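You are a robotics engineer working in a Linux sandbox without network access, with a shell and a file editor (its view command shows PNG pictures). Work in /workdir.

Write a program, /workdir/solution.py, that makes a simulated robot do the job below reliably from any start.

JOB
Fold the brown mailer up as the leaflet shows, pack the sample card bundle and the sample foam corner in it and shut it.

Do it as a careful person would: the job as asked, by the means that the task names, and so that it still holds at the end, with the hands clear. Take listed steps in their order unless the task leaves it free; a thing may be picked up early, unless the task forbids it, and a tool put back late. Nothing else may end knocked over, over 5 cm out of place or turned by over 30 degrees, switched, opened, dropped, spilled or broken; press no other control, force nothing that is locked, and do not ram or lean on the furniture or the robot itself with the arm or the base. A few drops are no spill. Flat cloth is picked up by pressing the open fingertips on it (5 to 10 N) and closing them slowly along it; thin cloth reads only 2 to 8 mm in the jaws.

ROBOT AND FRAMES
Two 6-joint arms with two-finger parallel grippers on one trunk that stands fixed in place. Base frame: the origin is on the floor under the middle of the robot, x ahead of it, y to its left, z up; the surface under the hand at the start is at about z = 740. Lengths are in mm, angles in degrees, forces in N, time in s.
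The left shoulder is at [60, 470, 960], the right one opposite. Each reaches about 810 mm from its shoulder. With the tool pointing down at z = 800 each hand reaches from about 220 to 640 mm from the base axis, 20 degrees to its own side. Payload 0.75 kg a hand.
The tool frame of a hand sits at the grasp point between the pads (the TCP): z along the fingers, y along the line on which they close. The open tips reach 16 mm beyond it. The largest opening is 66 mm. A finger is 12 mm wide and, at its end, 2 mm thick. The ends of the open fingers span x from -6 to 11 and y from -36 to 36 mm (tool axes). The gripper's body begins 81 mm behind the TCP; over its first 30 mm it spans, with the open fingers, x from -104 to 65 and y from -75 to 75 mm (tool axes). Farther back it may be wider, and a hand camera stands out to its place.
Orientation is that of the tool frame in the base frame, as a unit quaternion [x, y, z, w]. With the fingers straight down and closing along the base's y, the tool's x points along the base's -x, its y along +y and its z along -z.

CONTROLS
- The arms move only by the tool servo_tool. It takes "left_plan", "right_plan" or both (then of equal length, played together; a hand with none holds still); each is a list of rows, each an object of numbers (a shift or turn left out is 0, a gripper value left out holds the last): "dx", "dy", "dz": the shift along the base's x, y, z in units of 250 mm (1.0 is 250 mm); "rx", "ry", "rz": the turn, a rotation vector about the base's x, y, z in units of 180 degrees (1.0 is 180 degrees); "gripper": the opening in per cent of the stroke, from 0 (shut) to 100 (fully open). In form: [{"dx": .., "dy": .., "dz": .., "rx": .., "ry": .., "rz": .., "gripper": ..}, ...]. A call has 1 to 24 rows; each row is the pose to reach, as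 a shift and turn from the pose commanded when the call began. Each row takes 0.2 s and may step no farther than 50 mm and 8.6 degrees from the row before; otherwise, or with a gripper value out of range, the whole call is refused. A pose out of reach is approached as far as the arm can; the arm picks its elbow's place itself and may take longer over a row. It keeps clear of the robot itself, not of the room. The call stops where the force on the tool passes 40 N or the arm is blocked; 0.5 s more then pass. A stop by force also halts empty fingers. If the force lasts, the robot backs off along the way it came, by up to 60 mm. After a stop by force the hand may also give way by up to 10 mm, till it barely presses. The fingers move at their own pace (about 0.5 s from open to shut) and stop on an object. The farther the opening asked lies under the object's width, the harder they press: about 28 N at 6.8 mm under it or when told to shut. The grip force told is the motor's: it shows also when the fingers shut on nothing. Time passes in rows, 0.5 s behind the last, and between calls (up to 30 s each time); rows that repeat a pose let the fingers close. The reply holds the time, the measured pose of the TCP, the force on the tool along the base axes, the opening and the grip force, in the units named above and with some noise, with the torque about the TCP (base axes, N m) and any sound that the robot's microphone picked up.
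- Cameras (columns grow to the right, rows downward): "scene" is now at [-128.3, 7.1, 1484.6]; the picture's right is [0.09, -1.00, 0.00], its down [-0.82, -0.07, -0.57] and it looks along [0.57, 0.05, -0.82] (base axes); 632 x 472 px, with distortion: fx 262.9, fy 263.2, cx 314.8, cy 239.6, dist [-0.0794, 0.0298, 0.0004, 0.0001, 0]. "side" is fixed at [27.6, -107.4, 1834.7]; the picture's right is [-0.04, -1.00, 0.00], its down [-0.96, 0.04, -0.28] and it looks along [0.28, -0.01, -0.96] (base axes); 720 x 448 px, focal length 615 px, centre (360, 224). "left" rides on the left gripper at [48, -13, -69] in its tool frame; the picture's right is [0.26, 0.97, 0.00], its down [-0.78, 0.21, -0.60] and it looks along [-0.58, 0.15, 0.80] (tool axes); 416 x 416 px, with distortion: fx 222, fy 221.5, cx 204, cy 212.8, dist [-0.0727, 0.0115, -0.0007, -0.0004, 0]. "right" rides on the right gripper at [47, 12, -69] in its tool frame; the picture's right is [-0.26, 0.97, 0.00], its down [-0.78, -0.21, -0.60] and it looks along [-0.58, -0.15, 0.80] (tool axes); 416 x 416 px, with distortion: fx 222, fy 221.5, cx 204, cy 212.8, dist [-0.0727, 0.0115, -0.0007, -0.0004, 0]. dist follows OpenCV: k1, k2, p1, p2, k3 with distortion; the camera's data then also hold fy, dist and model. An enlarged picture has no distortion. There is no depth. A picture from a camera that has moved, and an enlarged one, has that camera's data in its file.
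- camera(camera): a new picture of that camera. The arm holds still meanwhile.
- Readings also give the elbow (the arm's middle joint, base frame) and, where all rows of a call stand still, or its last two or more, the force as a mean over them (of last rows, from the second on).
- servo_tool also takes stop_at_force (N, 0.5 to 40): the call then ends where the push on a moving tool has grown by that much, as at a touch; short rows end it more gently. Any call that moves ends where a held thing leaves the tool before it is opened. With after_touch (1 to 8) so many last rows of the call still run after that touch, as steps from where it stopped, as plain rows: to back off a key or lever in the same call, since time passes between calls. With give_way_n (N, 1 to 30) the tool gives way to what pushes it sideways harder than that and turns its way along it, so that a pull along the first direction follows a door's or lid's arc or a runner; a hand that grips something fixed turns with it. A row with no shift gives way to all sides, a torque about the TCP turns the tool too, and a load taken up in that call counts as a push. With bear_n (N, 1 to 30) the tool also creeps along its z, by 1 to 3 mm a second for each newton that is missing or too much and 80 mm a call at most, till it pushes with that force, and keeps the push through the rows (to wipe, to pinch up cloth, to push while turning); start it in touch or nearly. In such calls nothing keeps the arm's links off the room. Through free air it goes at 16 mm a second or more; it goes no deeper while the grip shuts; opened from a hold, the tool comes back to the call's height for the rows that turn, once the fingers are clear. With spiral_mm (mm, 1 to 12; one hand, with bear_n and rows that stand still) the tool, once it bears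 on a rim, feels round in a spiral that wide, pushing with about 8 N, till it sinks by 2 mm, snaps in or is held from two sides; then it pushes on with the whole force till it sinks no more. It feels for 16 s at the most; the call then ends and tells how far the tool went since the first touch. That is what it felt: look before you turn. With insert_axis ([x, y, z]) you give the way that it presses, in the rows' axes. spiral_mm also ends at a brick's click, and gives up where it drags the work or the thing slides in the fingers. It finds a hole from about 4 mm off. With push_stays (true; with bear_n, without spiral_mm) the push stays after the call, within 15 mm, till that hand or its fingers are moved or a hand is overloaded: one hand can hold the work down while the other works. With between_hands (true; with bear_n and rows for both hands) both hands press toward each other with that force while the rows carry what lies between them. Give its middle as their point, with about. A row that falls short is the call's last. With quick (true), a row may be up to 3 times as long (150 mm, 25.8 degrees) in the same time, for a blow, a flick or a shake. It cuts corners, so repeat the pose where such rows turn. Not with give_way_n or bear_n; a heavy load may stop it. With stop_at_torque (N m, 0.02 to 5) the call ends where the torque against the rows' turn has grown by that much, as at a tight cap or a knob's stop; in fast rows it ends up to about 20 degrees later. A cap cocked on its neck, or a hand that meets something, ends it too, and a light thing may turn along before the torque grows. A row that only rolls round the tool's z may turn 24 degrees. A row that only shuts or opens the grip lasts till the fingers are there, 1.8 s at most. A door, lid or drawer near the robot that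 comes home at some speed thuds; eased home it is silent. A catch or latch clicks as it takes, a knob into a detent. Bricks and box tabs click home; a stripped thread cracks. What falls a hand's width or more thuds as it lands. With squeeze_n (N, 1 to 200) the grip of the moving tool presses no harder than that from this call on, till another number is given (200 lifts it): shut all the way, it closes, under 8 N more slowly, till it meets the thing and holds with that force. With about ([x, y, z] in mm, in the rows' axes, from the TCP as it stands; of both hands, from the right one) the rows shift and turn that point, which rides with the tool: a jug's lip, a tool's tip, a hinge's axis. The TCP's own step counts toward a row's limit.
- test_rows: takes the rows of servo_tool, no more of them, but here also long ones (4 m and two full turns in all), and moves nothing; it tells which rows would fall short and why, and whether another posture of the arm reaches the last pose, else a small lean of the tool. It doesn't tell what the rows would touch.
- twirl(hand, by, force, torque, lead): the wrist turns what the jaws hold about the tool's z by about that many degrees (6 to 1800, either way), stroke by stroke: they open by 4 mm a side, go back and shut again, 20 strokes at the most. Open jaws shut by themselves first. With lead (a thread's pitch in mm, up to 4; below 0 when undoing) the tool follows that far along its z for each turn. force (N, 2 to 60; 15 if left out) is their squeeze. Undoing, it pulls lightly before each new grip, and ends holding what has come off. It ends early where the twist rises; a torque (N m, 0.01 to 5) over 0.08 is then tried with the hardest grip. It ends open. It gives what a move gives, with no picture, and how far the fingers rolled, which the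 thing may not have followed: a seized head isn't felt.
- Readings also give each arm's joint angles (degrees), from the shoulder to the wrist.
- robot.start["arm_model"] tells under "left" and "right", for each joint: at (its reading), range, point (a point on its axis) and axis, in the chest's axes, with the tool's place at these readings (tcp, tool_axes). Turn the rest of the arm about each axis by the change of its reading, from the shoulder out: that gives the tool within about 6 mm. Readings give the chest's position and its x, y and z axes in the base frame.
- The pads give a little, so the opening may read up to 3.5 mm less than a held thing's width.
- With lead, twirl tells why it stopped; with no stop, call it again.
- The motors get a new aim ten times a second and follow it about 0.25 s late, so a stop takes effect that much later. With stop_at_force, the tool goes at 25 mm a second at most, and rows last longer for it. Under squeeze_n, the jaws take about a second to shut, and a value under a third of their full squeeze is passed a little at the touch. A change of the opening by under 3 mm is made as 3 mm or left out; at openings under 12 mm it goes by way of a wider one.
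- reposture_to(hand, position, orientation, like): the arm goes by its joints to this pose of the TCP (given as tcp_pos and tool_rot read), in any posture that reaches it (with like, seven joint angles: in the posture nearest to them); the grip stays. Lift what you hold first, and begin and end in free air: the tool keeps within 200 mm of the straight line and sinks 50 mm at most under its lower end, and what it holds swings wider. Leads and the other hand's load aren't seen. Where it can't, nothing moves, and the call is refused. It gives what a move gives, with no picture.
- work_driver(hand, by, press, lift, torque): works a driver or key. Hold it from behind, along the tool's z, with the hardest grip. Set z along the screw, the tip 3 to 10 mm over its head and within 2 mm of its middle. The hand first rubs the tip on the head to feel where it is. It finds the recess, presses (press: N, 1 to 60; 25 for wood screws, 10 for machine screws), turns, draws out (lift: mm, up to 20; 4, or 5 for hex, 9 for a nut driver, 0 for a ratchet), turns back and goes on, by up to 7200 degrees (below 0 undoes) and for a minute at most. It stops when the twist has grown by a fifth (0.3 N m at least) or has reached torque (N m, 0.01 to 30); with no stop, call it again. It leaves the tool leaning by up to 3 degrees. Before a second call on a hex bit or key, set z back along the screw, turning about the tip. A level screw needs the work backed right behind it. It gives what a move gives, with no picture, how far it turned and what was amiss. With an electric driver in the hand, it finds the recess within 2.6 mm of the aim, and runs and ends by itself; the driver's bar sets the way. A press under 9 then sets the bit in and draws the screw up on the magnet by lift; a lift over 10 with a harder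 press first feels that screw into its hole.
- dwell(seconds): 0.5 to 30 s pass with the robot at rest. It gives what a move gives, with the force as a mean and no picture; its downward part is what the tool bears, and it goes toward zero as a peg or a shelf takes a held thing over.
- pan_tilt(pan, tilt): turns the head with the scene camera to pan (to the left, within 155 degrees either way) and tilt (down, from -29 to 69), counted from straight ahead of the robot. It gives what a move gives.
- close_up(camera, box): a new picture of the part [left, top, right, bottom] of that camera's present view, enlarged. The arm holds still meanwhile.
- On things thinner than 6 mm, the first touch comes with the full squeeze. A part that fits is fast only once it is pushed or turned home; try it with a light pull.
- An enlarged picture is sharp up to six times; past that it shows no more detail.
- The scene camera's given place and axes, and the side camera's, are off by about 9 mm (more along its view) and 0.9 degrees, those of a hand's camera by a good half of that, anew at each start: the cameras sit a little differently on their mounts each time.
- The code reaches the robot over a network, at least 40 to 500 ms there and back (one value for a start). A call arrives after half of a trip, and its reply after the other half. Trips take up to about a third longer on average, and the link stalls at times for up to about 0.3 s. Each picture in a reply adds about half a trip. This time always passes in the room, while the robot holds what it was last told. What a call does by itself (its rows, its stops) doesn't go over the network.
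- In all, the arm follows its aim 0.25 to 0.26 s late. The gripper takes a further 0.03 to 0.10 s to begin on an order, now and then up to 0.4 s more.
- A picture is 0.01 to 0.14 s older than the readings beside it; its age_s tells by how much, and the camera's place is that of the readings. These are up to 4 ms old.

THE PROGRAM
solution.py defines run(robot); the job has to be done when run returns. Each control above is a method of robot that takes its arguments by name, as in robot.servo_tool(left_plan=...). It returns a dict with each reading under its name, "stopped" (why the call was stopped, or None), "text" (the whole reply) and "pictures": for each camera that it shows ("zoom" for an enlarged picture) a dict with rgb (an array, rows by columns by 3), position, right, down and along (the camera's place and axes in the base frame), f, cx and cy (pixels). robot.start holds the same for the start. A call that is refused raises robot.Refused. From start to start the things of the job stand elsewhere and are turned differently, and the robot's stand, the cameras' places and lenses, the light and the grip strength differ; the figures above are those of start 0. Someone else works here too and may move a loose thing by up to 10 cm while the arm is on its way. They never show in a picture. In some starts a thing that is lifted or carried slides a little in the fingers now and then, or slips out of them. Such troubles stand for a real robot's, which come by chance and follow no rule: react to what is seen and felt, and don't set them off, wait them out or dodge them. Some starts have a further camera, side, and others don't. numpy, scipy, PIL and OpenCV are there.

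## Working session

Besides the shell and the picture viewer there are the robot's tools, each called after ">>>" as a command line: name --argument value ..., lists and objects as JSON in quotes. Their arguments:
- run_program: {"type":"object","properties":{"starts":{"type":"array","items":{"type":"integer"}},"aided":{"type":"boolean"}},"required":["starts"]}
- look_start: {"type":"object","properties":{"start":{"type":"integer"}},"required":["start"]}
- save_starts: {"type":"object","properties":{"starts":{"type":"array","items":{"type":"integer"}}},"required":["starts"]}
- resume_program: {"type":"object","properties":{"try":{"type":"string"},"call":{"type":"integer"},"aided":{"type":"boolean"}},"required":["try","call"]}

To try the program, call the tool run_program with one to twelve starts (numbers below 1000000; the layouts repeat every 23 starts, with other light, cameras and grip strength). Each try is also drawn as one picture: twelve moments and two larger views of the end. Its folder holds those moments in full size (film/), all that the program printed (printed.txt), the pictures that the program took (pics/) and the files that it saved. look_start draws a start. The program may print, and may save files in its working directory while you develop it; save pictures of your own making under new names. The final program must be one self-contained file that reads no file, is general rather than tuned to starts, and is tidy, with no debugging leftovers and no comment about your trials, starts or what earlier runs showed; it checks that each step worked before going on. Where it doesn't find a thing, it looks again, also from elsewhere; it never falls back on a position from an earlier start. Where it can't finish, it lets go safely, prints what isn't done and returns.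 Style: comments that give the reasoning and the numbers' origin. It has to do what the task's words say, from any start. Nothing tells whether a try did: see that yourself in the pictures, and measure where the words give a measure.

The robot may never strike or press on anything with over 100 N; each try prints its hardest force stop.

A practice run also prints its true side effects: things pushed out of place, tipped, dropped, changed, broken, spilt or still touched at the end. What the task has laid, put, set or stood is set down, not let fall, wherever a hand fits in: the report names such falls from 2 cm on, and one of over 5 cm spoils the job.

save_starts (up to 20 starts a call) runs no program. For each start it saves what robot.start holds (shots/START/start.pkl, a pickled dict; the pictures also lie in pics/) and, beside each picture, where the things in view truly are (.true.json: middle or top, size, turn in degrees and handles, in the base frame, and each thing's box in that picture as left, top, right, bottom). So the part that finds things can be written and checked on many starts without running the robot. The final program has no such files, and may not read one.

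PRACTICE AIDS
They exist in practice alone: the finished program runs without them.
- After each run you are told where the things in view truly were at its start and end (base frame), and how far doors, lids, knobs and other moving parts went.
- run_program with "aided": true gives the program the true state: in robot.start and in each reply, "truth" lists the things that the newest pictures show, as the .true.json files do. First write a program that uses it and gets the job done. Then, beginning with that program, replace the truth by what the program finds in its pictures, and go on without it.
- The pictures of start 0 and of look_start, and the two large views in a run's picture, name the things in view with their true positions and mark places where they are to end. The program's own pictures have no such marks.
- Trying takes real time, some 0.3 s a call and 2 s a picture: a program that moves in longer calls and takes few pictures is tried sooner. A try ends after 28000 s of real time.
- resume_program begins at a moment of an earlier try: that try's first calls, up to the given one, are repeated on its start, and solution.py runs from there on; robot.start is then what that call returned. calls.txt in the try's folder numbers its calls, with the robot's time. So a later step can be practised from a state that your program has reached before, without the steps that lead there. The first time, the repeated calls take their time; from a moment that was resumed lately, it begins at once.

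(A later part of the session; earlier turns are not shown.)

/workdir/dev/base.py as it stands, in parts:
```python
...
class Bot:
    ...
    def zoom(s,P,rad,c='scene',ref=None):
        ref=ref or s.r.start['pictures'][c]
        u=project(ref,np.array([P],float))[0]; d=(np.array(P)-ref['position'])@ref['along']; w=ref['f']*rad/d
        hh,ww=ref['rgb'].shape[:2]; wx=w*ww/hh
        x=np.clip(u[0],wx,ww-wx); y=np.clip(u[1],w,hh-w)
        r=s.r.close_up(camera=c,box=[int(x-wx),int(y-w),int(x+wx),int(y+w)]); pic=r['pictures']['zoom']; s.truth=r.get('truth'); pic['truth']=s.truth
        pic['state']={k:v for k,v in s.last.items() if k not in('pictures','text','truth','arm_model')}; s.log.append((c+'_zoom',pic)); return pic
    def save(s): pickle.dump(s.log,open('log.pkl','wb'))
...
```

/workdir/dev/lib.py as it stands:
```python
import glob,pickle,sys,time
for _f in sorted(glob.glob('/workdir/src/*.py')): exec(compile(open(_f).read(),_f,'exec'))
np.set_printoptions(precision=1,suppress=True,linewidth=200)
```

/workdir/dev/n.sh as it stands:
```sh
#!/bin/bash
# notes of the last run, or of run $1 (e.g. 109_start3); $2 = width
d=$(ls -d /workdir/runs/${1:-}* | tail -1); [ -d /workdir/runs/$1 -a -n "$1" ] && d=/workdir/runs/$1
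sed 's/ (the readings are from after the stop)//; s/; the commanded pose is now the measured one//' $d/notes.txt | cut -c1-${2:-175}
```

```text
truly, at the end (base frame, mm): brown mailer middle [355.0, 10.0, 741.0], turned -88.0 degrees; sample card bundle middle [355.0, 47.0, 751.0], turned -89.0 degrees; brown mailer inside top [359.0, 11.0, 743.0], turned -88.0 degrees; sample foam corner middle [349.0, -14.0, 751.0], turned -89.0 degrees; brown mailer left wall top middle [351.0, 100.0, 804.0], turned to 94.0 degrees (shut 90.0, open 0.0); brown mailer left outer wall middle [351.0, 104.0, 773.0], turned to 89.6 degrees (shut 90.0, open 0.0); brown mailer right wall top middle [359.0, -80.0, 804.0], turned to 94.0 degrees (shut 90.0, open 0.0); brown mailer left front ear middle [319.0, 99.0, 772.0], turned to 89.5 degrees (shut 90.0, open 0.0); brown mailer left inner wall middle [351.0, 97.0, 773.0], turned to 85.3 degrees (shut 90.0, open 0.0); brown mailer left back ear middle [382.0, 102.0, 771.0], turned to 89.5 degrees (shut 90.0, open 0.0); brown mailer left lid wing middle [353.0, 87.0, 780.0], turned to 103.3 degrees (shut 90.0, open 0.0); brown mailer right outer wall middle [359.0, -83.0, 773.0], turned to 89.6 degrees (shut 90.0, open 0.0); brown mailer right inner wall middle [358.0, -76.0, 773.0], turned to 85.4 degrees (shut 90.0, open 0.0); mailer leaflet middle [667.0, -366.0, 873.0], turned -88.0 degrees; brown mailer right lid wing middle [359.0, -70.0, 779.0], turned to 93.7 degrees (shut 90.0, open 0.0); brown mailer right back ear middle [389.0, -78.0, 771.0], turned to 89.5 degrees (shut 90.0, open 0.0)
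truly, parts that move: brown mailer left outer wall turns from 90 (shut) to 0 (open) degrees: -0 at the start, -0 to 90.5 on the way, 89.6 at the end; brown mailer left wall top turns from 90 (shut) to 0 (open) degrees: 0 at the start, -1.3 to 95.1 on the way, 94 at the end; brown mailer left inner wall turns from 90 (shut) to 0 (open) degrees: 0 at the start, -0.5 to 131.8 on the way, 85.3 at the end; brown mailer left back ear turns from 90 (shut) to 0 (open) degrees: 0 at the start, -2 to 156.1 on the way, 89.5 at the end; brown mailer left front ear turns from 90 (shut) to 0 (open) degrees: -0 at the start, -74.8 to 172 on the way, 89.5 at the end; brown mailer right lid wing turns from 90 (shut) to 0 (open) degrees: 0 at the start, -3.9 to 172 on the way, 93.7 at the end; brown mailer back wall turns from 90 (shut) to 0 (open) degrees: -0 at the start, -0.1 to 123.1 on the way, 89.7 at the end; brown mailer left lid wing turns from 90 (shut) to 0 (open) degrees: 0 at the start, -13.9 to 172 on the way, 103.3 at the end
The mailer is folded, packed and shut.

start 850: the program ran to its end; ended at 1227 s after 632 calls; force stops 1, the hardest at 40 N; side effects: none; picture: runs/153_start850/film.png
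truly, at the start (base frame, mm): brown mailer middle [274.0, -75.0, 741.0], turned -64.0 degrees; sample card bundle middle [377.0, 243.0, 748.0], turned 7.0 degrees; brown mailer inside top [277.0, -73.0, 743.0], turned -64.0 degrees; sample foam corner middle [283.0, -391.0, 748.0], turned -101.0 degrees; brown mailer left back ear middle [302.0, 66.0, 741.0], turned to 0.0 degrees (shut 90.0, open 0.0); brown mailer left lid wing middle [385.0, 96.0, 741.0], turned to 0.0 degrees (shut 90.0, open 0.0); brown mailer right inner wall middle [358.0, -250.0, 741.0], turned to 0.0 degrees (shut 90.0, open 0.0); brown mailer back wall middle [353.0, -36.0, 741.0], turned to -0.0 degrees (shut 90.0, open 0.0); brown mailer right wall top middle [343.0, -219.0, 741.0], turned to 0.0 degrees (shut 90.0, open 0.0); brown mailer lid middle [431.0, 1.0, 741.0], turned to -0.0 degrees (shut 90.0, open 0.0); brown mailer right outer wall middle [328.0, -187.0, 741.0], turned to -0.0 degrees (shut 90.0, open 0.0); brown mailer right front ear middle [246.0, -216.0, 741.0], turned to -0.0 degrees (shut 90.0, open 0.0); brown mailer left outer wall middle [219.0, 38.0, 741.0], turned to -0.0 degrees (shut 90.0, open 0.0); brown mailer left wall top middle [204.0, 69.0, 741.0], turned to 0.0 degrees (shut 90.0, open 0.0); brown mailer right back ear middle [402.0, -140.0, 741.0], turned to 0.0 degrees (shut 90.0, open 0.0); brown mailer tuck flap middle [505.0, 37.0, 741.0], turned to -0.0 degrees (shut 90.0, open 0.0)
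truly, at the end (base frame, mm): brown mailer middle [388.0, 5.0, 741.0], turned -87.0 degrees; sample card bundle middle [369.0, 439.0, 748.0], turned -30.0 degrees; brown mailer inside top [392.0, 5.0, 743.0], turned -87.0 degrees; sample foam corner middle [283.0, -391.0, 748.0], turned -101.0 degrees; brown mailer left wall top middle [382.0, 137.0, 794.0], turned to 54.7 degrees (shut 90.0, open 0.0); mailer leaflet middle [601.0, -377.0, 873.0], turned -88.0 degrees; brown mailer left inner wall middle [384.0, 110.0, 813.0], turned to 43.4 degrees (shut 90.0, open 0.0); brown mailer left lid wing middle [448.0, 113.0, 860.0], turned to -2.8 degrees (shut 90.0, open 0.0); brown mailer left outer wall middle [383.0, 118.0, 766.0], turned to 50.6 degrees (shut 90.0, open 0.0); brown mailer right lid wing middle [457.0, -98.0, 860.0], turned to -1.3 degrees (shut 90.0, open 0.0); brown mailer left front ear middle [352.0, 94.0, 772.0], turned to 88.8 degrees (shut 90.0, open 0.0); brown mailer right wall top middle [392.0, -85.0, 804.0], turned to 92.9 degrees (shut 90.0, open 0.0); brown mailer right front ear middle [360.0, -87.0, 772.0], turned to 89.5 degrees (shut 90.0, open 0.0); brown mailer left back ear middle [417.0, 98.0, 773.0], turned to 84.4 degrees (shut 90.0, open 0.0); brown mailer right outer wall middle [392.0, -89.0, 773.0], turned to 89.6 degrees (shut 90.0, open 0.0); brown mailer right inner wall middle [392.0, -82.0, 773.0], turned to 86.4 degrees (shut 90.0, open 0.0)
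truly, parts that move: brown mailer left back ear turns from 90 (shut) to 0 (open) degrees: 0 at the start, -2.1 to 155.3 on the way, 84.4 at the end; brown mailer left lid wing turns from 90 (shut) to 0 (open) degrees: 0 at the start, -14 to 47.5 on the way, -2.8 at the end; brown mailer right inner wall turns from 90 (shut) to 0 (open) degrees: 0 at the start, 0 to 129.2 on the way, 86.4 at the end; brown mailer back wall turns from 90 (shut) to 0 (open) degrees: -0 at the start, -0.5 to 124.2 on the way, 87.3 at the end; brown mailer right wall top turns from 90 (shut) to 0 (open) degrees: 0 at the start, -0.4 to 95 on the way, 92.9 at the end; brown mailer lid turns from 90 (shut) to 0 (open) degrees: -0 at the start, -12.5 to 6.8 on the way, -1.1 at the end; brown mailer right outer wall turns from 90 (shut) to 0 (open) degrees: -0 at the start, -0 to 90.5 on the way, 89.6 at the end; brown mailer right front ear turns from 90 (shut) to 0 (open) degrees: -0 at the start, -50.8 to 170.7 on the way, 89.5 at the end
Stopped: the left wall is not locked. Not done: locking the left wall, packing the card bundle and the foam corner, folding the wings and the flap in, shutting the lid.
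```

```bash
cd /workdir; ls runs/153_start850; ls runs/153_start850/pics | tail -50 | tr '\n' ' '; sed -n 425,640p runs/153_start850/calls.txt | cut -c1-70 | awk '{printf "%s | ", $0} NR%3==0{print ""}' | head -80
```

```text
calls.txt
film
film.png
pics
printed.txt
solution.py
569_zoom.json 569_zoom.png 574_zoom.json 574_zoom.png 595_zoom.json 595_zoom.png 596_zoom.json 596_zoom.png 597_zoom.json 597_zoom.png 598_zoom.json 598_zoom.png 599_zoom.json 599_zoom.png 604_zoom.json 604_zoom.png 625_zoom.json 625_zoom.png 626_zoom.json 626_zoom.png 627_zoom.json 627_zoom.png 628_zoom.json 628_zoom.png 629_zoom.json 629_zoom.png 634_zoom.json 634_zoom.png 655_zoom.json 655_zoom.png 656_zoom.json 656_zoom.png 657_zoom.json 657_zoom.png 658_zoom.json 658_zoom.png 659_zoom.json 659_zoom.png 664_zoom.json 664_zoom.png 685_zoom.json 685_zoom.png 686_zoom.json 686_zoom.png 687_zoom.json 687_zoom.png 688_zoom.json 688_zoom.png 689_zoom.json 689_zoom.png 425 812.0 s servo_tool | 426 813.4 s servo_tool | 427 814.6 s servo_tool | 
428 815.8 s servo_tool | 429 817.0 s servo_tool | 430 818.5 s servo_tool | 
431 819.2 s servo_tool | 432 820.1 s servo_tool | 433 820.9 s servo_tool | 
434 823.1 s servo_tool | 435 824.7 s servo_tool | 436 826.0 s servo_tool | 
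437 827.2 s servo_tool | 438 832.7 s servo_tool | 439 834.5 s servo_tool | 
440 837.4 s reposture_to | 441 837.5 s close_up | 442 838.3 s close_up | 
443 838.6 s camera | 444 838.9 s close_up | 445 839.7 s close_up | 
446 839.9 s camera | 447 840.3 s close_up | 448 841.2 s close_up | 
449 841.5 s camera | 450 841.9 s close_up | 451 847.0 s servo_tool | 
452 848.2 s servo_tool | 453 850.8 s servo_tool | 454 850.9 s close_up | 
455 852.9 s servo_tool | 456 854.1 s servo_tool | 457 858.3 s servo_tool | 
458 858.4 s close_up | 459 863.3 s servo_tool | 460 864.5 s servo_tool | 
461 866.8 s servo_tool | 462 869.0 s servo_tool | 463 870.2 s servo_tool | 
464 871.6 s servo_tool | 465 873.0 s servo_tool | 466 874.2 s servo_tool | 
467 878.4 s servo_tool | 468 878.5 s close_up | 469 884.4 s servo_tool | 
470 886.4 s servo_tool | 471 887.6 s servo_tool | 472 890.4 s servo_tool | 
473 890.5 s close_up | 474 894.4 s servo_tool | 475 896.4 s servo_tool | 
476 898.0 s servo_tool | 477 900.2 s servo_tool | 478 901.8 s servo_tool | 
479 903.6 s servo_tool | 480 909.1 s servo_tool | 481 914.5 s servo_tool | 
482 915.3 s servo_tool | 483 916.4 s servo_tool | 484 918.8 s servo_tool | 
485 920.8 s servo_tool | 486 922.4 s servo_tool | 487 924.6 s servo_tool | 
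488 926.7 s servo_tool | 489 928.1 s servo_tool | 490 933.6 s servo_tool | 
491 939.0 s servo_tool | 492 943.4 s servo_tool | 493 944.6 s servo_tool | 
494 950.1 s servo_tool | 495 953.1 s servo_tool | 496 955.2 s servo_tool | 
497 957.5 s servo_tool | 498 959.4 s servo_tool | 499 960.6 s servo_tool | 
500 961.6 s servo_tool | 501 963.2 s dwell | 502 964.8 s dwell | 
503 966.4 s dwell | 504 968.0 s dwell | 505 969.6 s dwell | 
506 971.2 s dwell | 507 972.2 s servo_tool | 508 973.4 s servo_tool | 
509 979.0 s servo_tool | 510 981.2 s servo_tool | 511 981.3 s close_up | 
512 982.1 s close_up | 513 983.1 s close_up | 514 984.2 s close_up | 
515 985.2 s close_up | 516 992.5 s servo_tool | 517 994.5 s servo_tool | 
518 995.8 s servo_tool | 519 998.6 s servo_tool | 520 998.7 s close_up | 
521 1004.3 s servo_tool | 522 1006.9 s servo_tool | 523 1008.3 s servo_tool | 
524 1012.2 s servo_tool | 525 1014.8 s servo_tool | 526 1017.1 s servo_tool | 
527 1018.9 s servo_tool | 528 1020.1 s servo_tool | 529 1021.1 s servo_tool | 
530 1022.8 s dwell | 531 1024.3 s dwell | 532 1026.0 s dwell | 
533 1027.5 s dwell | 534 1029.2 s dwell | 535 1030.8 s dwell | 
536 1031.8 s servo_tool | 537 1033.0 s servo_tool | 538 1038.7 s servo_tool | 
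539 1040.9 s servo_tool | 540 1041.0 s close_up | 541 1041.8 s close_up | 
542 1042.8 s close_up | 543 1043.8 s close_up | 544 1044.8 s close_up | 
545 1051.6 s servo_tool | 546 1053.7 s servo_tool | 547 1055.0 s servo_tool | 
548 1057.8 s servo_tool | 549 1057.9 s close_up | 550 1063.5 s servo_tool | 
551 1066.2 s servo_tool | 552 1067.7 s servo_tool | 553 1071.5 s servo_tool | 
554 1073.6 s servo_tool | 555 1075.8 s servo_tool | 556 1077.6 s servo_tool | 
557 1078.8 s servo_tool | 558 1080.0 s servo_tool | 559 1081.6 s dwell | 
560 1083.2 s dwell | 561 1084.8 s dwell | 562 1086.5 s dwell | 
563 1088.1 s dwell | 564 1089.7 s dwell | 565 1091.2 s servo_tool | 
566 1092.4 s servo_tool | 567 1098.0 s servo_tool | 568 1100.2 s servo_tool | 
569 1100.3 s close_up | 570 1101.1 s close_up | 571 1101.8 s close_up | 
572 1102.9 s close_up | 573 1104.0 s close_up | 574 1111.2 s servo_tool | 
575 1113.4 s servo_tool | 576 1114.6 s servo_tool | 577 1117.5 s servo_tool | 
578 1117.6 s close_up | 579 1123.2 s servo_tool | 580 1125.8 s servo_tool | 
581 1127.3 s servo_tool | 582 1131.1 s servo_tool | 583 1133.6 s servo_tool | 
584 1135.8 s servo_tool | 585 1137.7 s servo_tool | 586 1138.9 s servo_tool | 
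587 1139.9 s servo_tool | 588 1141.5 s dwell | 589 1143.1 s dwell | 
590 1144.7 s dwell | 591 1146.3 s dwell | 592 1147.9 s dwell | 
593 1149.5 s dwell | 594 1150.5 s servo_tool | 595 1151.7 s servo_tool | 
596 1157.3 s servo_tool | 597 1159.5 s servo_tool | 598 1159.7 s close_up | 
599 1160.7 s close_up | 600 1161.7 s close_up | 601 1162.8 s close_up | 
602 1163.6 s close_up | 603 1170.8 s servo_tool | 604 1173.1 s servo_tool | 
605 1174.3 s servo_tool | 606 1177.2 s servo_tool | 607 1177.3 s close_up | 
608 1183.0 s servo_tool | 609 1185.6 s servo_tool | 610 1187.2 s servo_tool | 
611 1191.1 s servo_tool | 612 1193.6 s servo_tool | 613 1195.8 s servo_tool | 
614 1197.7 s servo_tool | 615 1198.9 s servo_tool | 616 1199.9 s servo_tool | 
617 1201.5 s dwell | 618 1203.1 s dwell | 619 1204.7 s dwell | 
620 1206.3 s dwell | 621 1207.9 s dwell | 622 1209.5 s dwell | 
623 1211.0 s servo_tool | 624 1212.2 s servo_tool | 625 1217.8 s servo_tool | 
626 1220.0 s servo_tool | 627 1220.2 s close_up | 628 1221.2 s close_up | 
629 1222.1 s close_up | 630 1223.0 s close_up | 631 1224.0 s close_up | 
632 1226.6 s servo_tool | 
```

View /workdir/runs/153_start850/film.png

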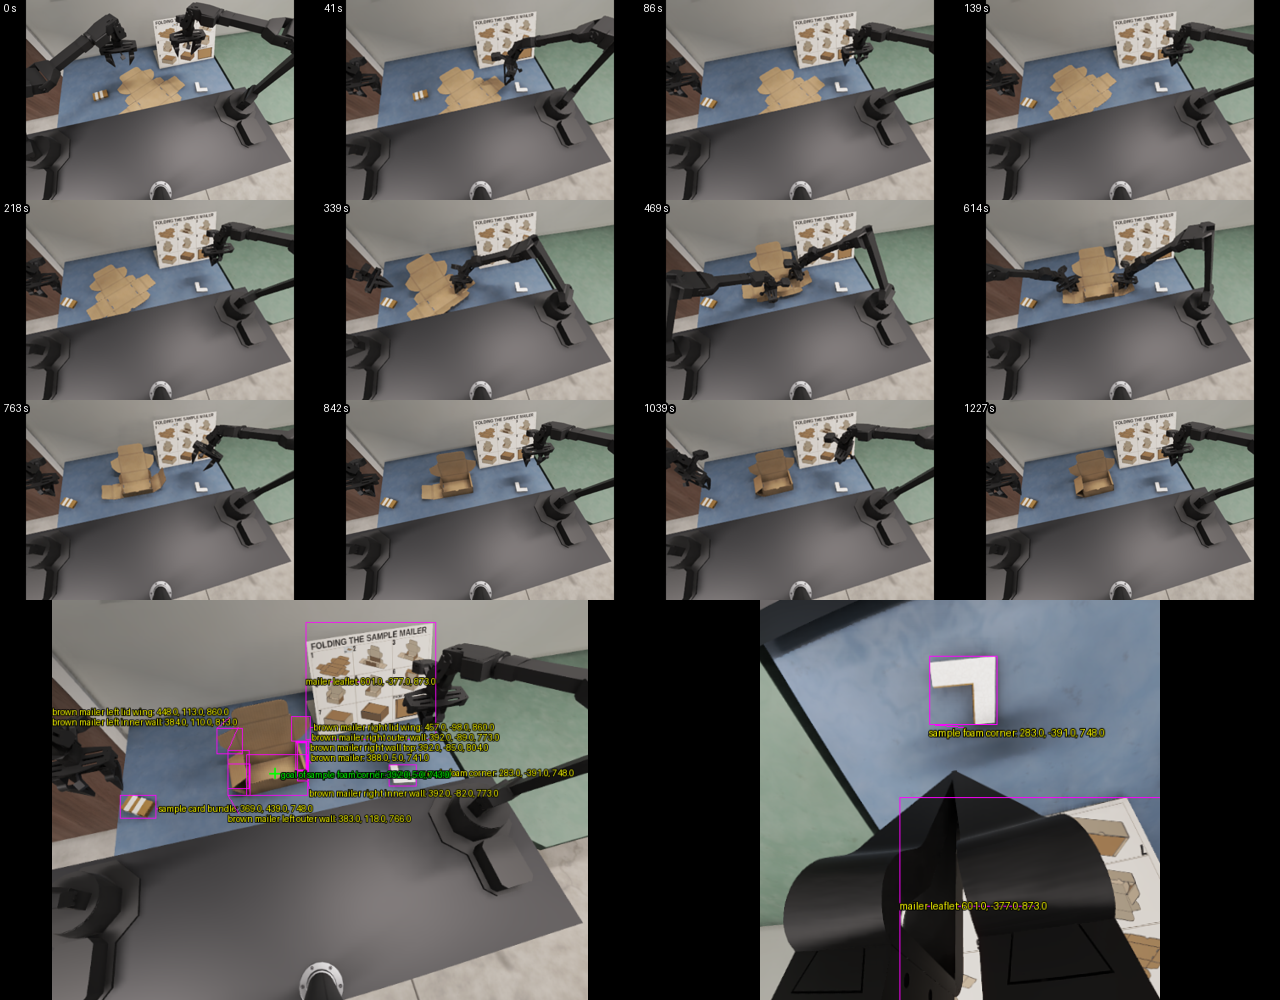

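```bash
cd /workdir; cat dev/go.py; sed -n 1,12p dev/r1.py
```

```text
from devjob import *
from coll import *
import traceback
def go(robot,ck=None,first=None,last=None,cheat=True,notes=True,setup=None):
    if ck: ck='/workdir/runs/%s/ck_%s.pkl'%tuple(ck.split(':'))
    j=begin(robot,Job,ck); D=getattr(j,'dry',0); j.cheat=cheat
    out=sys.stdout
    if not D: sys.stdout=open('notes.txt','w',buffering=1)
    if not notes: j.note=lambda t:0; j.foot=lambda h,t:0
    if D:
        st=int(os.environ.get('ST',12)); watch(j,os.environ.get('PAN','') or False)
        L=glob.glob('/workdir/runs/084_start%d/log.pkl'%st)
        if L: p=[p for k,p in pickle.load(open(L[0],'rb')) if p['tag']=='all'][0]; v=View(p).moved(p['scene_error'])
        else: v=View(pickle.load(open('/workdir/shots/%d/start.pkl'%st,'rb'))['pictures']['scene'])
        v=View(v.data,white_balance(v)).at(v.position,v.axes); m0=search_mailer(v,Mailer(350,0,0),range(0,360,4),260)
        j.room=Room(v,m0); T={n:find_thing(v,n,np.array([450,0,0]),(230,540)) for n in PACKING}
        if not ck: j.mailer=m0
        j.confirm=lambda:0; j.look_among=lambda o,m:(j.look(o[0]),True)[1]; j.is_flush=lambda v:True; j.survey_lid=lambda e:drysurvey(j,e); j.find=lambda n:T[n]; j.hand_view=lambda h:0; j.holds=lambda n:True; j.say=lambda *a:(a[0] in('park','load','TROUBLE','slide')) and say(j,*a)
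        import lib; lib.find_thing=lambda v,n,*a,**k:T[n]
        sd=j.set_down
        def set_down(t,*a): T[t.name]=t; return sd(t,*a)
        j.set_down=set_down
    if setup: setup(j)
    S=[(n,f) for n,_,f in j.steps()]; names=[n for n,_ in S]
    if ck and not first: first=names[names.index(ck.split('ck_')[1][:-4])+1]
    try:
        for n,f in S[names.index(first or 'cal'):names.index(last or 'shut')+1]:
            f(); check(j,n)
            if D: print('==',n)
            if n=='shut': print('DONE',file=out)
    except Failed as e: print('FAILED',e); print('FAILED',e,file=out); D or j.back_off()
    except Exception: traceback.print_exc(file=out)
    finally: sys.stdout=out; end(j)
    return j
def drysurvey(j,e):
    j.swing(right=j.way([265, -10, 300], aim([-0.15, 0, -1], [1, 0, 0]), OPEN)); j.rest('right'); f=dict(e)
    if e.get('left wing',0)>90: f['flap']=64
    if not e: f.update(lid=4,flap=30)
    if 'flap' in e:
        j.nshut=getattr(j,'nshut',0)+1; f.update([{},dict(lid=45,flap=30),dict(lid=78,flap=92),dict(lid=90)][j.nshut])
    j.mailer=j.mailer.but(f); print('survey',f)
def guard(j):
    f=j.fold_front_ear
    def g(h):
        f(h); v=tf(j,'front',(0,-70,30),100); print('   front after ear',v,tf.__globals__['fs'](tfolds(j.robot.truth)))
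        if v<74 or tfolds(j.robot.truth).get(h+' front ear',90)<60: raise Failed('front %.0f'%v)
    if not getattr(j,'dry',0): j.fold_front_ear=g
def pick_ck(robot,cks):
    """Chooses among checkpoints 'try:ck' the one whose joint readings fit robot.start."""
    def dist(c):
        r=pickle.load(open('/workdir/runs/%s/ck_%s.pkl'%tuple(c.split(':')),'rb'))['reply']
        return sum(np.abs(np.array(r[h+'_joint angles'])-robot.start[h+'_joint angles']).sum() for h in HANDS)+abs(r['time']-robot.start['time'])/10
    return min(cks,key=dist)
def multi(robot,jobs,**k):
    c=pick_ck(robot,list(jobs)); print('ck',c); return go(robot,c,*jobs[c],cheat=False,**k)
from go import *
def drop_over(j, name='card bundle', dx=0):
    """dev: lets the thing fall from the carrying height, as a slip would."""
    carry = j.carry; state = {'n': 0}
    def c(n, ways, step=25):
        if n == name and state['n'] == 0 and len(ways) == 2 and ways[0].p[2] > 60:
            state['n'] = 1; h = PACKING[n][0]
            w = Way(ways[1].p + j.mailer.axes @ [dx, 0, 0], ways[1].R)
            carry(n, [ways[0], w]); j.shift(h, 0 * UP, OPEN, free=False); j.shift(h, 0 * UP, 0, free=False)
            j.stopped = 'left the tool'; j.note('over'); return False
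        return carry(n, ways, step)
    j.carry = c
```

```bash
cd /workdir; ls runs/153_start850/pics/*zoom.png | tail -36 | xargs -n1 basename | tr '\n' ' '; python3 - <<'EOF'
from PIL import Image, ImageDraw
import glob
fs=sorted(glob.glob('/workdir/runs/153_start850/pics/*zoom.png'))[-33:]
pick=[fs[i] for i in (0,2,3,7,8,9,13,14,15,20,26,32)]
W=Image.new('RGB',(4*400,3*300))
for k,f in enumerate(pick):
    im=Image.open(f).convert('RGB'); im.thumbnail((400,300)); ImageDraw.Draw(im).text((3,3),f[-12:-9],fill='yellow'); W.paste(im,(k%4*400,k//4*300))
W.save('/workdir/v/s850.png')
EOF
```

```text
498_zoom.png 499_zoom.png 501_zoom.png 505_zoom.png 509_zoom.png 519_zoom.png 525_zoom.png 564_zoom.png 565_zoom.png 566_zoom.png 568_zoom.png 569_zoom.png 574_zoom.png 595_zoom.png 596_zoom.png 597_zoom.png 598_zoom.png 599_zoom.png 604_zoom.png 625_zoom.png 626_zoom.png 627_zoom.png 628_zoom.png 629_zoom.png 634_zoom.png 655_zoom.png 656_zoom.png 657_zoom.png 658_zoom.png 659_zoom.png 664_zoom.png 685_zoom.png 686_zoom.png 687_zoom.png 688_zoom.png 689_zoom.png 
```

View /workdir/v/s850.png

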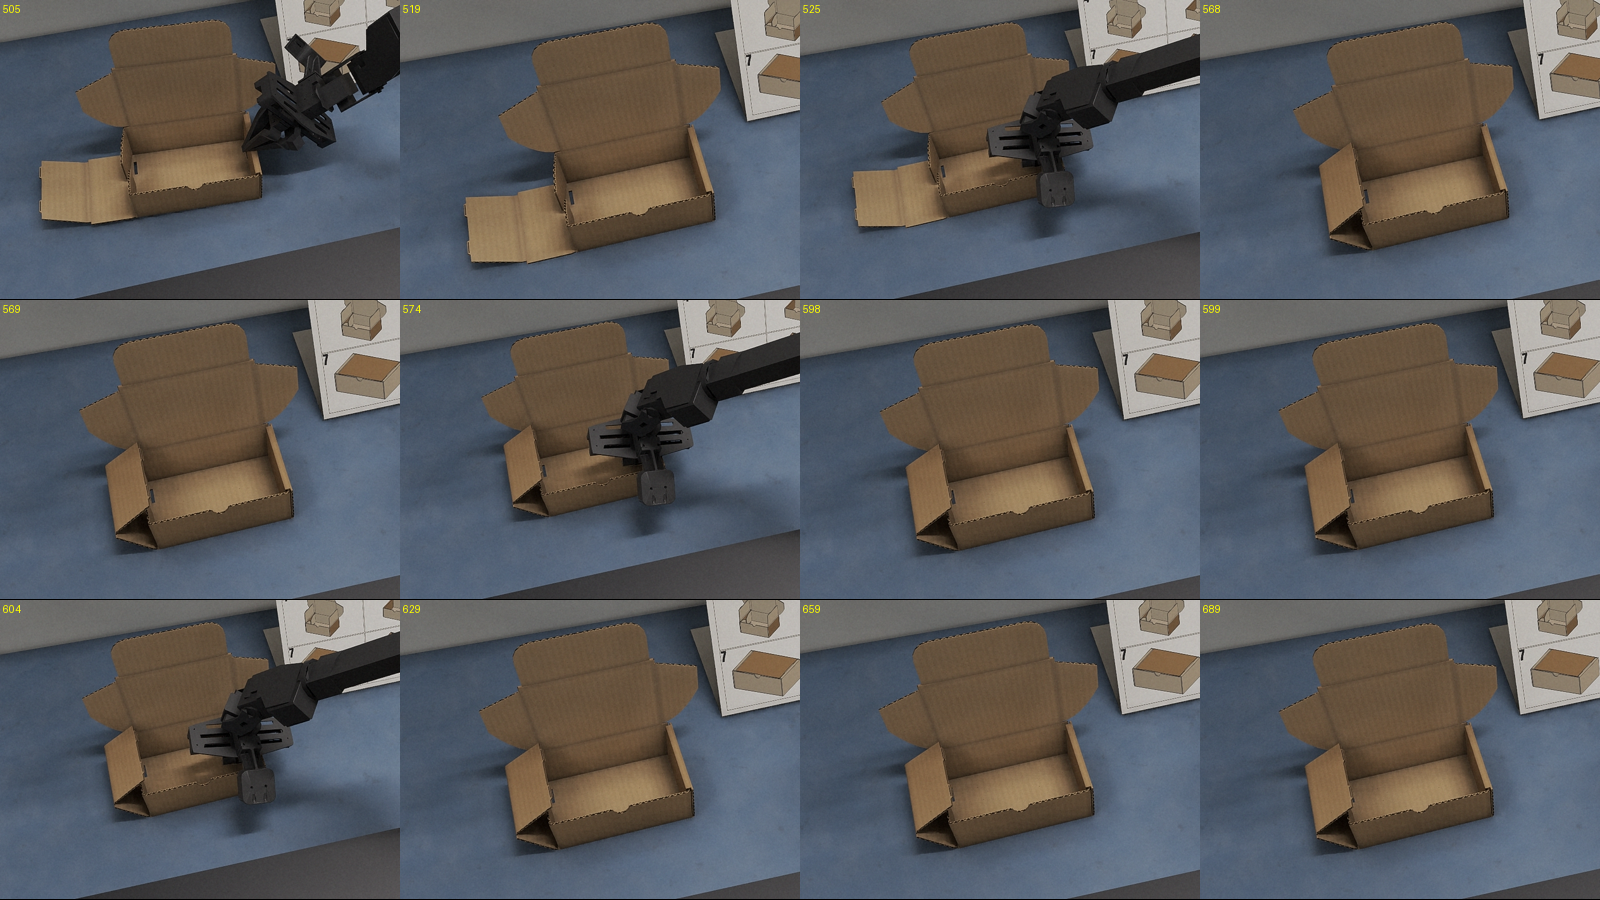

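```bash
cd /workdir; cp /tmp/solution_152.py /tmp/keep.py; printf "import sys; sys.path.insert(0,'/workdir/dev')\nfrom r1 import *\ndef run(robot): go(robot,None,'cal','left',cheat=False)\n" > solution.py; cat dev/devjob.py | head -90
```

```text
from lib import *
import os
SHORT={'front wall':'front','back wall':'back','lid':'lid','tuck flap':'flap'}
for _h in HANDS: SHORT.update({_h+' outer wall':_h+' outer',_h+' wall top':_h+' top',_h+' inner wall':_h+' inner',_h+' front ear':_h+' front ear',_h+' back ear':_h+' back ear',_h+' lid wing':_h+' wing'})
def tfolds(truth): return {SHORT[t['name'][13:]]:t['now'] for t in truth or [] if 'now' in t}
def tpose(truth):
    for t in truth or []:
        if t['name']=='brown mailer': return t['centre'][:2]+[t['yaw'],t['tilt']]
    return []
def ab(n): return ''.join(w[0] for w in n.split()) if ' ' in n else n
def fs(f,lim=1.5): return ' '.join('%s=%.0f'%(ab(k),v) for k,v in sorted(f.items()) if abs(v)>lim)
class Rec:
    def __init__(s,robot): s.robot=robot; s.start=robot.start; s.log=[]; s.n=0; s.truth=None; s.job=None; s.tag=''; s.Refused=robot.Refused
    def __getattr__(s,name):
        f=getattr(s.robot,name)
        def call(**kw):
            r=f(**kw); s.n+=1
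            if r.get('stopped'): print('STOP',s.n,r['stopped'])
            if 'sound' in r.get('text','').lower() or 'click' in r.get('text','').lower(): print('HEARD',s.n,r.get('heard','?'+r['text'][-80:]))
            for c,p in (r.get('pictures') or {}).items():
                if name not in('camera','close_up'): continue
                s.truth=r.get('truth'); p=dict(p); p['truth']=s.truth; p['tag']=s.tag; p['n']=s.n; p['state']={k:v for k,v in s.job.reply.items() if k not in('pictures','text','truth','arm_model')}
                j=s.job; p['scene_error']=j.scene_error; p['gains']=j.gains; p['mailer']=j.mailer and (j.mailer.x,j.mailer.y,j.mailer.yaw,dict(j.mailer.folds)); p['errors']={h:j.arm[h].errors for h in HANDS}; p['guess']=s.__dict__.get('guess'); p['mounts']={h:(j.arm[h].mount.position,j.arm[h].mount.axes,j.arm[h].pose()) for h in HANDS if getattr(j.arm[h],'mount',None)}
                s.log.append((kw.get('camera')+('_zoom' if c=='zoom' else ''),p))
            return r
        return call
def begin(robot,cls,ck=None):
    rec=Rec(robot)
    if ck:
        d=pickle.load(open(ck,'rb')); j=object.__new__(cls); j.gains=(1,1,1); j.fallen=[]; j.clicks=0; j.stopped=''; j.patience=np.inf; j.order=list(HANDS); j.__dict__.update(d['job']); j.robot=rec; rec.n=d['n']; j.reply=d['reply']; [(a.__dict__.setdefault('synced',True),a.__dict__.setdefault('trail',[])) for a in j.arm.values()]
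    else: j=cls(rec)
    rec.job=j; return j
def check(j,name):
    if getattr(j,'dry',0): return
    d={k:v for k,v in j.__dict__.items() if k not in('robot','reply') and not callable(v)}
    o=d['overview'].at(d['overview'].position,d['overview'].axes); d['overview']=o
    for v in [o]+[a.mount for a in j.arm.values() if getattr(a,'mount',None)]:
        for k in ('rgb','bright','brown','robot'): v.__dict__.pop(k,None)
        v.data={k:x for k,x in v.data.items() if k!='rgb'}
    pickle.dump(dict(job=d,n=j.robot.n,reply={k:v for k,v in j.reply.items() if k!='pictures'}),open('ck_%s.pkl'%name,'wb')); isinstance(name,str) and print('CK',name,j.robot.n)
def end(j): pickle.dump(j.robot.log,open('log.pkl','wb'))
def peek(j,tag,P=None,rad=150):
    j.robot.tag=tag
    if P is None: v=j.mailer_view(j.mailer)
    else: v=j.close_up(j.mailer.world(np.array(P)+rad*np.array([[1,0,0],[-1,0,0],[0,1,0],[0,-1,0]])))
    j.robot.tag=''; f=tfolds(j.robot.truth); print(tag,'|',fs(f),tpose(j.robot.truth)); return v,f
def tip(j,h,t=TIP): p,R=j.arm[h].pose(); return j.mailer.local(p+R@t)
def rep(j,h,tag='',t=TIP):
    a=j.arm[h]; p,R=a.pose(a.wanted); print(tag,h[0],'want',j.mailer.local(p+R@t),'at',tip(j,h,t),'F',a.force@j.mailer.axes)
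def at(j,P,R,g=None,t=TIP,F=(0,0,0)):
    R=j.mailer.axes@R; return Way(j.mailer.world(P)-R@t,R,g,j.mailer.axes@F)
class Dry:
    start=None; Refused=Exception
    def dwell(s,**k): return s.job.reply
def dry(j):
    def play(commands,**o):
        for h,p in commands.items():
            a=j.arm[h]; a.command=p[-1][0]; a.q=a.command+a.lag(a.command,0)
            for q,g in p:
                if g is not None: a.opening=g; a.width=max(g,6)
            P,R=a.pose(); z=min((P+R@(TIP+[0,s*a.opening/2,0]))[2] for s in(-1,1)); a.force=np.array([0,0,3*max(0,2-z)])
        return True
    for a in j.arm.values(): a.lag_terms=a.lag_terms*0; a.learn=lambda k:0; a.lead=lambda q,p:0*q
    def reposture(h,p,R,bend=1):
        a=j.arm[h]; q=a.posture(p,R,bend)
        if q is None: raise Failed('reposture %s'%p)
        j.play({h:[(x,None) for x in np.linspace(a.q,q,20)]}); a.wanted=q; a.push=np.zeros(3); a.trim=np.zeros(3); a.synced=True
    j.reposture=reposture
    j.play=play; j.close_up=lambda *a,**k:None; j.picture=lambda *a,**k:None; j.mailer_view=lambda *a,**k:None
    j.fit_mailer=lambda v,g,*a,**k:(g,300,1.0); j.robot.robot.job=j; j.dry=True
_begin=begin
def begin(robot,cls,ck=None):
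    if isinstance(robot,Dry) and not ck:
        robot.start=pickle.load(open('/workdir/shots/12/start.pkl','rb')); j=_begin(robot,cls); j.mailer=Mailer(*eval(os.environ.get('M','387,130,-88')))
        for h,a in j.arm.items(): a.q=a.wanted=a.command=a.solve(REST[h],DOWN,a.q); a.synced=True
        j.prepare=lambda:None
    else: j=_begin(robot,cls,ck)
    if isinstance(robot,Dry): dry(j)
    return j

def trace(j):
    move=j.move; j.robot.moves=[]
    def wrapped(ways,**o):
        q0={h:j.arm[h].q for h in ways}; ok=move(ways,**o)
        for h in ways:
            a=j.arm[h]; p,R,pts,ax=a.chain(a.q)
            j.robot.moves.append(dict(h=h,q=a.q,q0=q0[h],qc=a.command,want=a.wanted,s=a.heading,g=a.load(a.q),F=a.force,T=np.array(j.reply.get(h+'_wrist_torque',[0,0,0])),free=o.get('free',True),J=np.r_[np.cross(ax,p-pts).T,ax.T],R=R,tag=j.robot.tag,n=j.robot.n))
        return ok
    j.move=wrapped
def end(j):
```

>>> run_program --starts '[850]' --aided true

```text
start 850: the program ran to its end; ended at 974 s after 551 calls; force stops 1, the hardest at 40 N; side effects: none; picture: runs/154_start850/film.png
truly, at the start (base frame, mm): brown mailer middle [274.0, -75.0, 741.0], turned -64.0 degrees; sample card bundle middle [377.0, 243.0, 748.0], turned 7.0 degrees; brown mailer inside top [277.0, -73.0, 743.0], turned -64.0 degrees; sample foam corner middle [283.0, -391.0, 748.0], turned -101.0 degrees; brown mailer left back ear middle [302.0, 66.0, 741.0], turned to 0.0 degrees (shut 90.0, open 0.0); brown mailer left lid wing middle [385.0, 96.0, 741.0], turned to 0.0 degrees (shut 90.0, open 0.0); brown mailer right inner wall middle [358.0, -250.0, 741.0], turned to 0.0 degrees (shut 90.0, open 0.0); brown mailer back wall middle [353.0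, -36.0, 741.0], turned to -0.0 degrees (shut 90.0, open 0.0); brown mailer right wall top middle [343.0, -219.0, 741.0], turned to 0.0 degrees (shut 90.0, open 0.0); brown mailer lid middle [431.0, 1.0, 741.0], turned to -0.0 degrees (shut 90.0, open 0.0); brown mailer right outer wall middle [328.0, -187.0, 741.0], turned to -0.0 degrees (shut 90.0, open 0.0); brown mailer right front ear middle [246.0, -216.0, 741.0], turned to -0.0 degrees (shut 90.0, open 0.0); brown mailer left outer wall middle [219.0, 38.0, 741.0], turned to -0.0 degrees (shut 90.0, open 0.0); brown mailer left wall top middle [204.0, 69.0, 741.0], turned to 0.0 degrees (shut 90.0, open 0.0); brown mailer right back ear middle [402.0, -140.0, 741.0], turned to 0.0 degrees (shut 90.0, open 0.0); brown mailer tuck flap middle [505.0, 37.0, 741.0], turned to -0.0 degrees (shut 90.0, open 0.0)
truly, at the end (base frame, mm): brown mailer middle [382.0, 10.0, 742.0], turned -91.0 degrees; sample card bundle middle [366.0, 437.0, 748.0], turned -31.0 degrees; brown mailer inside top [386.0, 10.0, 743.0], turned -91.0 degrees; sample foam corner middle [283.0, -391.0, 748.0], turned -101.0 degrees; mailer leaflet middle [601.0, -377.0, 873.0], turned -88.0 degrees; brown mailer left lid wing middle [445.0, 114.0, 860.0], turned to -2.4 degrees (shut 90.0, open 0.0); brown mailer left wall top middle [383.0, 100.0, 804.0], turned to 94.9 degrees (shut 90.0, open 0.0); brown mailer right lid wing middle [441.0, -97.0, 860.0], turned to -1.4 degrees (shut 90.0, open 0.0); brown mailer left outer wall middle [383.0, 103.0, 773.0], turned to 89.6 degrees (shut 90.0, open 0.0); brown mailer left inner wall middle [383.0, 97.0, 773.0], turned to 85.4 degrees (shut 90.0, open 0.0); brown mailer right wall top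 middle [380.0, -81.0, 804.0], turned to 93.6 degrees (shut 90.0, open 0.0); brown mailer left back ear middle [415.0, 99.0, 772.0], turned to 89.5 degrees (shut 90.0, open 0.0); brown mailer right front ear middle [348.0, -80.0, 772.0], turned to 89.5 degrees (shut 90.0, open 0.0); brown mailer right outer wall middle [380.0, -84.0, 773.0], turned to 89.6 degrees (shut 90.0, open 0.0); brown mailer right inner wall middle [380.0, -77.0, 773.0], turned to 85.7 degrees (shut 90.0, open 0.0); brown mailer right back ear middle [412.0, -81.0, 772.0], turned to 89.5 degrees (shut 90.0, open 0.0)
truly, parts that move: brown mailer left back ear turns from 90 (shut) to 0 (open) degrees: 0 at the start, -1.6 to 155.7 on the way, 89.5 at the end; brown mailer left lid wing turns from 90 (shut) to 0 (open) degrees: 0 at the start, -13.2 to 47 on the way, -2.4 at the end; brown mailer right inner wall turns from 90 (shut) to 0 (open) degrees: 0 at the start, 0 to 128.2 on the way, 85.7 at the end; brown mailer back wall turns from 90 (shut) to 0 (open) degrees: -0 at the start, -0 to 126.6 on the way, 89.2 at the end; brown mailer right wall top turns from 90 (shut) to 0 (open) degrees: 0 at the start, -0.7 to 95 on the way, 93.6 at the end; brown mailer lid turns from 90 (shut) to 0 (open) degrees: -0 at the start, -15.7 to 26.5 on the way, -2.2 at the end; brown mailer right outer wall turns from 90 (shut) to 0 (open) degrees: -0 at the start, -0 to 90.5 on the way, 89.6 at the end; brown mailer right front ear turns from 90 (shut) to 0 (open) degrees: -0 at the start, -73.6 to 170 on the way, 89.5 at the end
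```

```bash
cd /workdir; dev/n.sh 154_start850 190 | sed -n '/CK ears/,$p' | cut -c1-190
```

```text
CK ears 382
    drag (-125, -15, 5) (125, -15, 5)
#392 look 387 10 -91 (-0 +3 +0 t0)  
  under l[-24,2,6] w0 F[4,2,26] r[159,2,18] w40 F[2,-1,2] | front=80 ri=30 [386,7,-91,0] 
  raised l[-24,2,6] w0 F[2,2,28] r[134,5,41] w46 F[3,1,-3] | front=80 ro=25 [386,7,-91,0] 
  raised l[-24,2,6] w0 F[3,3,27] r[114,4,55] w61 F[3,0,-2] | front=80 ro=40 [386,7,-91,0] 
  raised l[-24,2,6] w0 F[3,2,27] r[76,4,74] w66 F[4,-1,0] | front=80 rbe=85 ro=84 [386,7,-91,0] 
  left it l[-24,2,5] w0 F[3,3,27] r[162,-1,81] w66 F[-1,2,0] | front=80 ro=39 [386,7,-91,0] 
#415 look 385 11 -90 (+0 +3 +1 t0) ro=38/39 
#416 look 385 11 -90 (+0 +3 +1 t0) back=47/nan 
  gripped l[-91,48,38] w2 F[0,1,3] | flap=0 front=80 lbe=90 [386,10,-91,0] 
  clamped l[-92,21,18] w2 F[0,-1,22] | back=92 flap=0 front=80 lbe=89 lw=9 lid=-13 rbe=88 [383,10,-89,0] 
  roll 74 l[-93,21,18] w2 F[-1,-1,25] r[82,15,66] w41 F[3,0,2] | back=92 lbe=88 lw=9 rbe=90 ri=74 ro=90 rt=14 [383,10,-89,0] 
  roll 61 l[-92,21,18] w2 F[-1,-1,25] r[77,16,56] w38 F[2,0,6] | back=92 lbe=88 lw=11 rbe=91 ri=100 ro=90 rt=16 [383,10,-89,0] 
  roll 89 l[-92,21,19] w2 F[1,1,22] r[85,11,48] w13 F[-3,4,8] | back=92 lbe=89 lw=11 rbe=92 rfe=90 ri=128 ro=90 rt=35 [382,10,-90,0] 
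STOP 434 stopped in row 2 (left hand): the force on the tool passed its limit at 40 N
  over l[93,-39,82] w0 F[-3,0,1] r[87,10,47] w8 F[-1,1,11] | back=91 flap=0 rbe=90 ri=121 ro=90 rt=58 [384,11,-91,1]  c[-426, -22, 8] yaw59 t0 f[403, -99, 8] yaw-11 t0
  eased l[94,-38,73] w0.0 F[1,0,27] r[88,8,41] w9.2 F[-3,2,4] g4 | 90.0 70.2 109.8 foot u86.8 z1.6 b82 f82 [384,10,-92,0]
  opened l[94,-38,73] w0.0 F[-2,-1,25] r[87,10,47] w20.2 F[0,0,-2] g0 | 90.1 74.8 104.3 foot u85.6 z1.1 b83 f83 [384,10,-92,0]
  pressed 25 l[93,-39,71] w0.0 F[1,0,28] r[87,10,47] w20.2 F[1,0,-1] g0 | 90.2 78.5 100.7 foot u85.6 z0.6 b83 f83 [384,10,-92,0]
HEARD 450 click, click
  pressed 28 l[93,-39,71] w0.0 F[1,-2,36] r[87,10,47] w20.2 F[-1,-1,-1] g0 | 90.4 79.7 99.6 foot u85.7 z0.5 b83 f83 [384,10,-92,0]
#460 look 385 13 -91 (+1 +2 +1 t0) rw=1/-2 ~ rt=90/80 ri=90/99
#463 look 384 15 -91 (-0 +4 +1 t0) rw=89/-2 ~ rt=0/80 ro=38/90 ri=25/99
#468 look 385 13 -91 (+1 +2 +1 t0) rw=92/-2 ~ rt=39/80 ro=50/90 ri=71/99
#471 look 362 44 -102 (-22 +33 -10 t0) rw=84/-2 ~ rt=2/80 ro=50/90 ri=64/99
    misfits 0.0 140.98 73.18 147.62
#479 look 384 10 -91 (+0 +2 +1 t0)  
CK right 479
  wing gripped l[-105,57,119] w2 F[-3,-4,1] r[46,3,5] w0 F[-2,1,29] | lid=-3 ri=86 [384,8,-92,0] 
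  wing turned l[-106,71,118] w2 F[-1,-4,0] r[46,3,5] w0 F[-2,2,29] | lw=-13 ri=86 [384,8,-92,0] 
  under l[-160,1,17] w40 F[-1,-2,2] r[47,3,5] w0 F[-5,1,30] | li=28 ri=86 [384,8,-92,0] 
  raised l[-134,4,41] w46 F[-2,0,-2] r[47,3,5] w0 F[-2,1,30] | li=25 lo=24 ri=86 [384,8,-92,0] 
  raised l[-113,3,56] w61 F[-2,-1,-3] r[47,3,5] w0 F[-2,1,29] | li=24 lo=40 ri=86 [384,8,-92,0] 
  raised l[-87,3,72] w66 F[-1,0,-2] r[47,3,5] w0 F[-3,2,29] | lbe=87 li=24 lo=71 ri=86 [384,8,-92,0] 
  left it l[-163,-1,81] w66 F[1,1,-1] r[47,3,5] w0 F[-1,2,29] | li=24 lo=32 ri=86 [384,8,-92,0] 
  roll 74 l[-80,13,67] w41 F[-3,-1,3] r[47,3,5] w0 F[-2,1,30] | lbe=90 li=66 lo=90 lt=21 ri=86 [384,8,-92,0] 
  roll 61 l[-78,12,51] w38 F[-2,-1,3] r[47,3,5] w0 F[-3,1,29] | lbe=90 li=102 lo=90 lt=22 ri=86 [384,8,-92,0] 
  roll 89 l[-87,12,46] w12 F[3,4,4] r[46,2,5] w0 F[-2,2,30] | lbe=90 li=132 lo=90 lt=33 ri=86 [384,7,-92,0] 
  over l[-90,8,43] w8 F[2,2,7] r[-96,-39,82] w0 F[2,-1,1] | lbe=90 lfe=90 li=121 lo=90 lt=58 lid=-2 ri=86 [381,7,-92,1]  c[-426, -29, 8] yaw60 t0 f[404, -91, 8] yaw-10 t0
HEARD 528 click, click
  eased l[-89,7,41] w9.4 F[4,2,3] r[-95,-40,73] w0.0 F[-5,1,26] g4 | 90.4 79.5 100.8 foot u86.9 z0.5 b88 f88 [382,8,-91,0]
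  opened l[-87,10,47] w20.3 F[1,1,-1] r[-95,-40,73] w0.0 F[-3,2,26] g0 | 90.4 79.5 100.8 foot u86.9 z0.5 b88 f89 [382,8,-91,0]
#540 look 383 10 -91 (+1 +3 +0 t0) lw=-4/-2 ~ lt=90/78 li=90/101
#541 look 383 10 -90 (+1 +3 +1 t0) lw=-2/-2 ~ lt=0/78 lo=32/90 li=20/101
#542 look 383 10 -90 (+1 +3 +1 t0) lw=-2/-2 ~ lt=39/78 lo=50/90 li=71/101
#543 look 383 10 -90 (+1 +3 +1 t0) lw=-2/-2 ~ lt=2/78 lo=50/90 li=64/101
    misfits 11.16 101.36 43.59 40.94
#551 look 382 13 -90 (+0 +3 +1 t0)  
CK left 551
```

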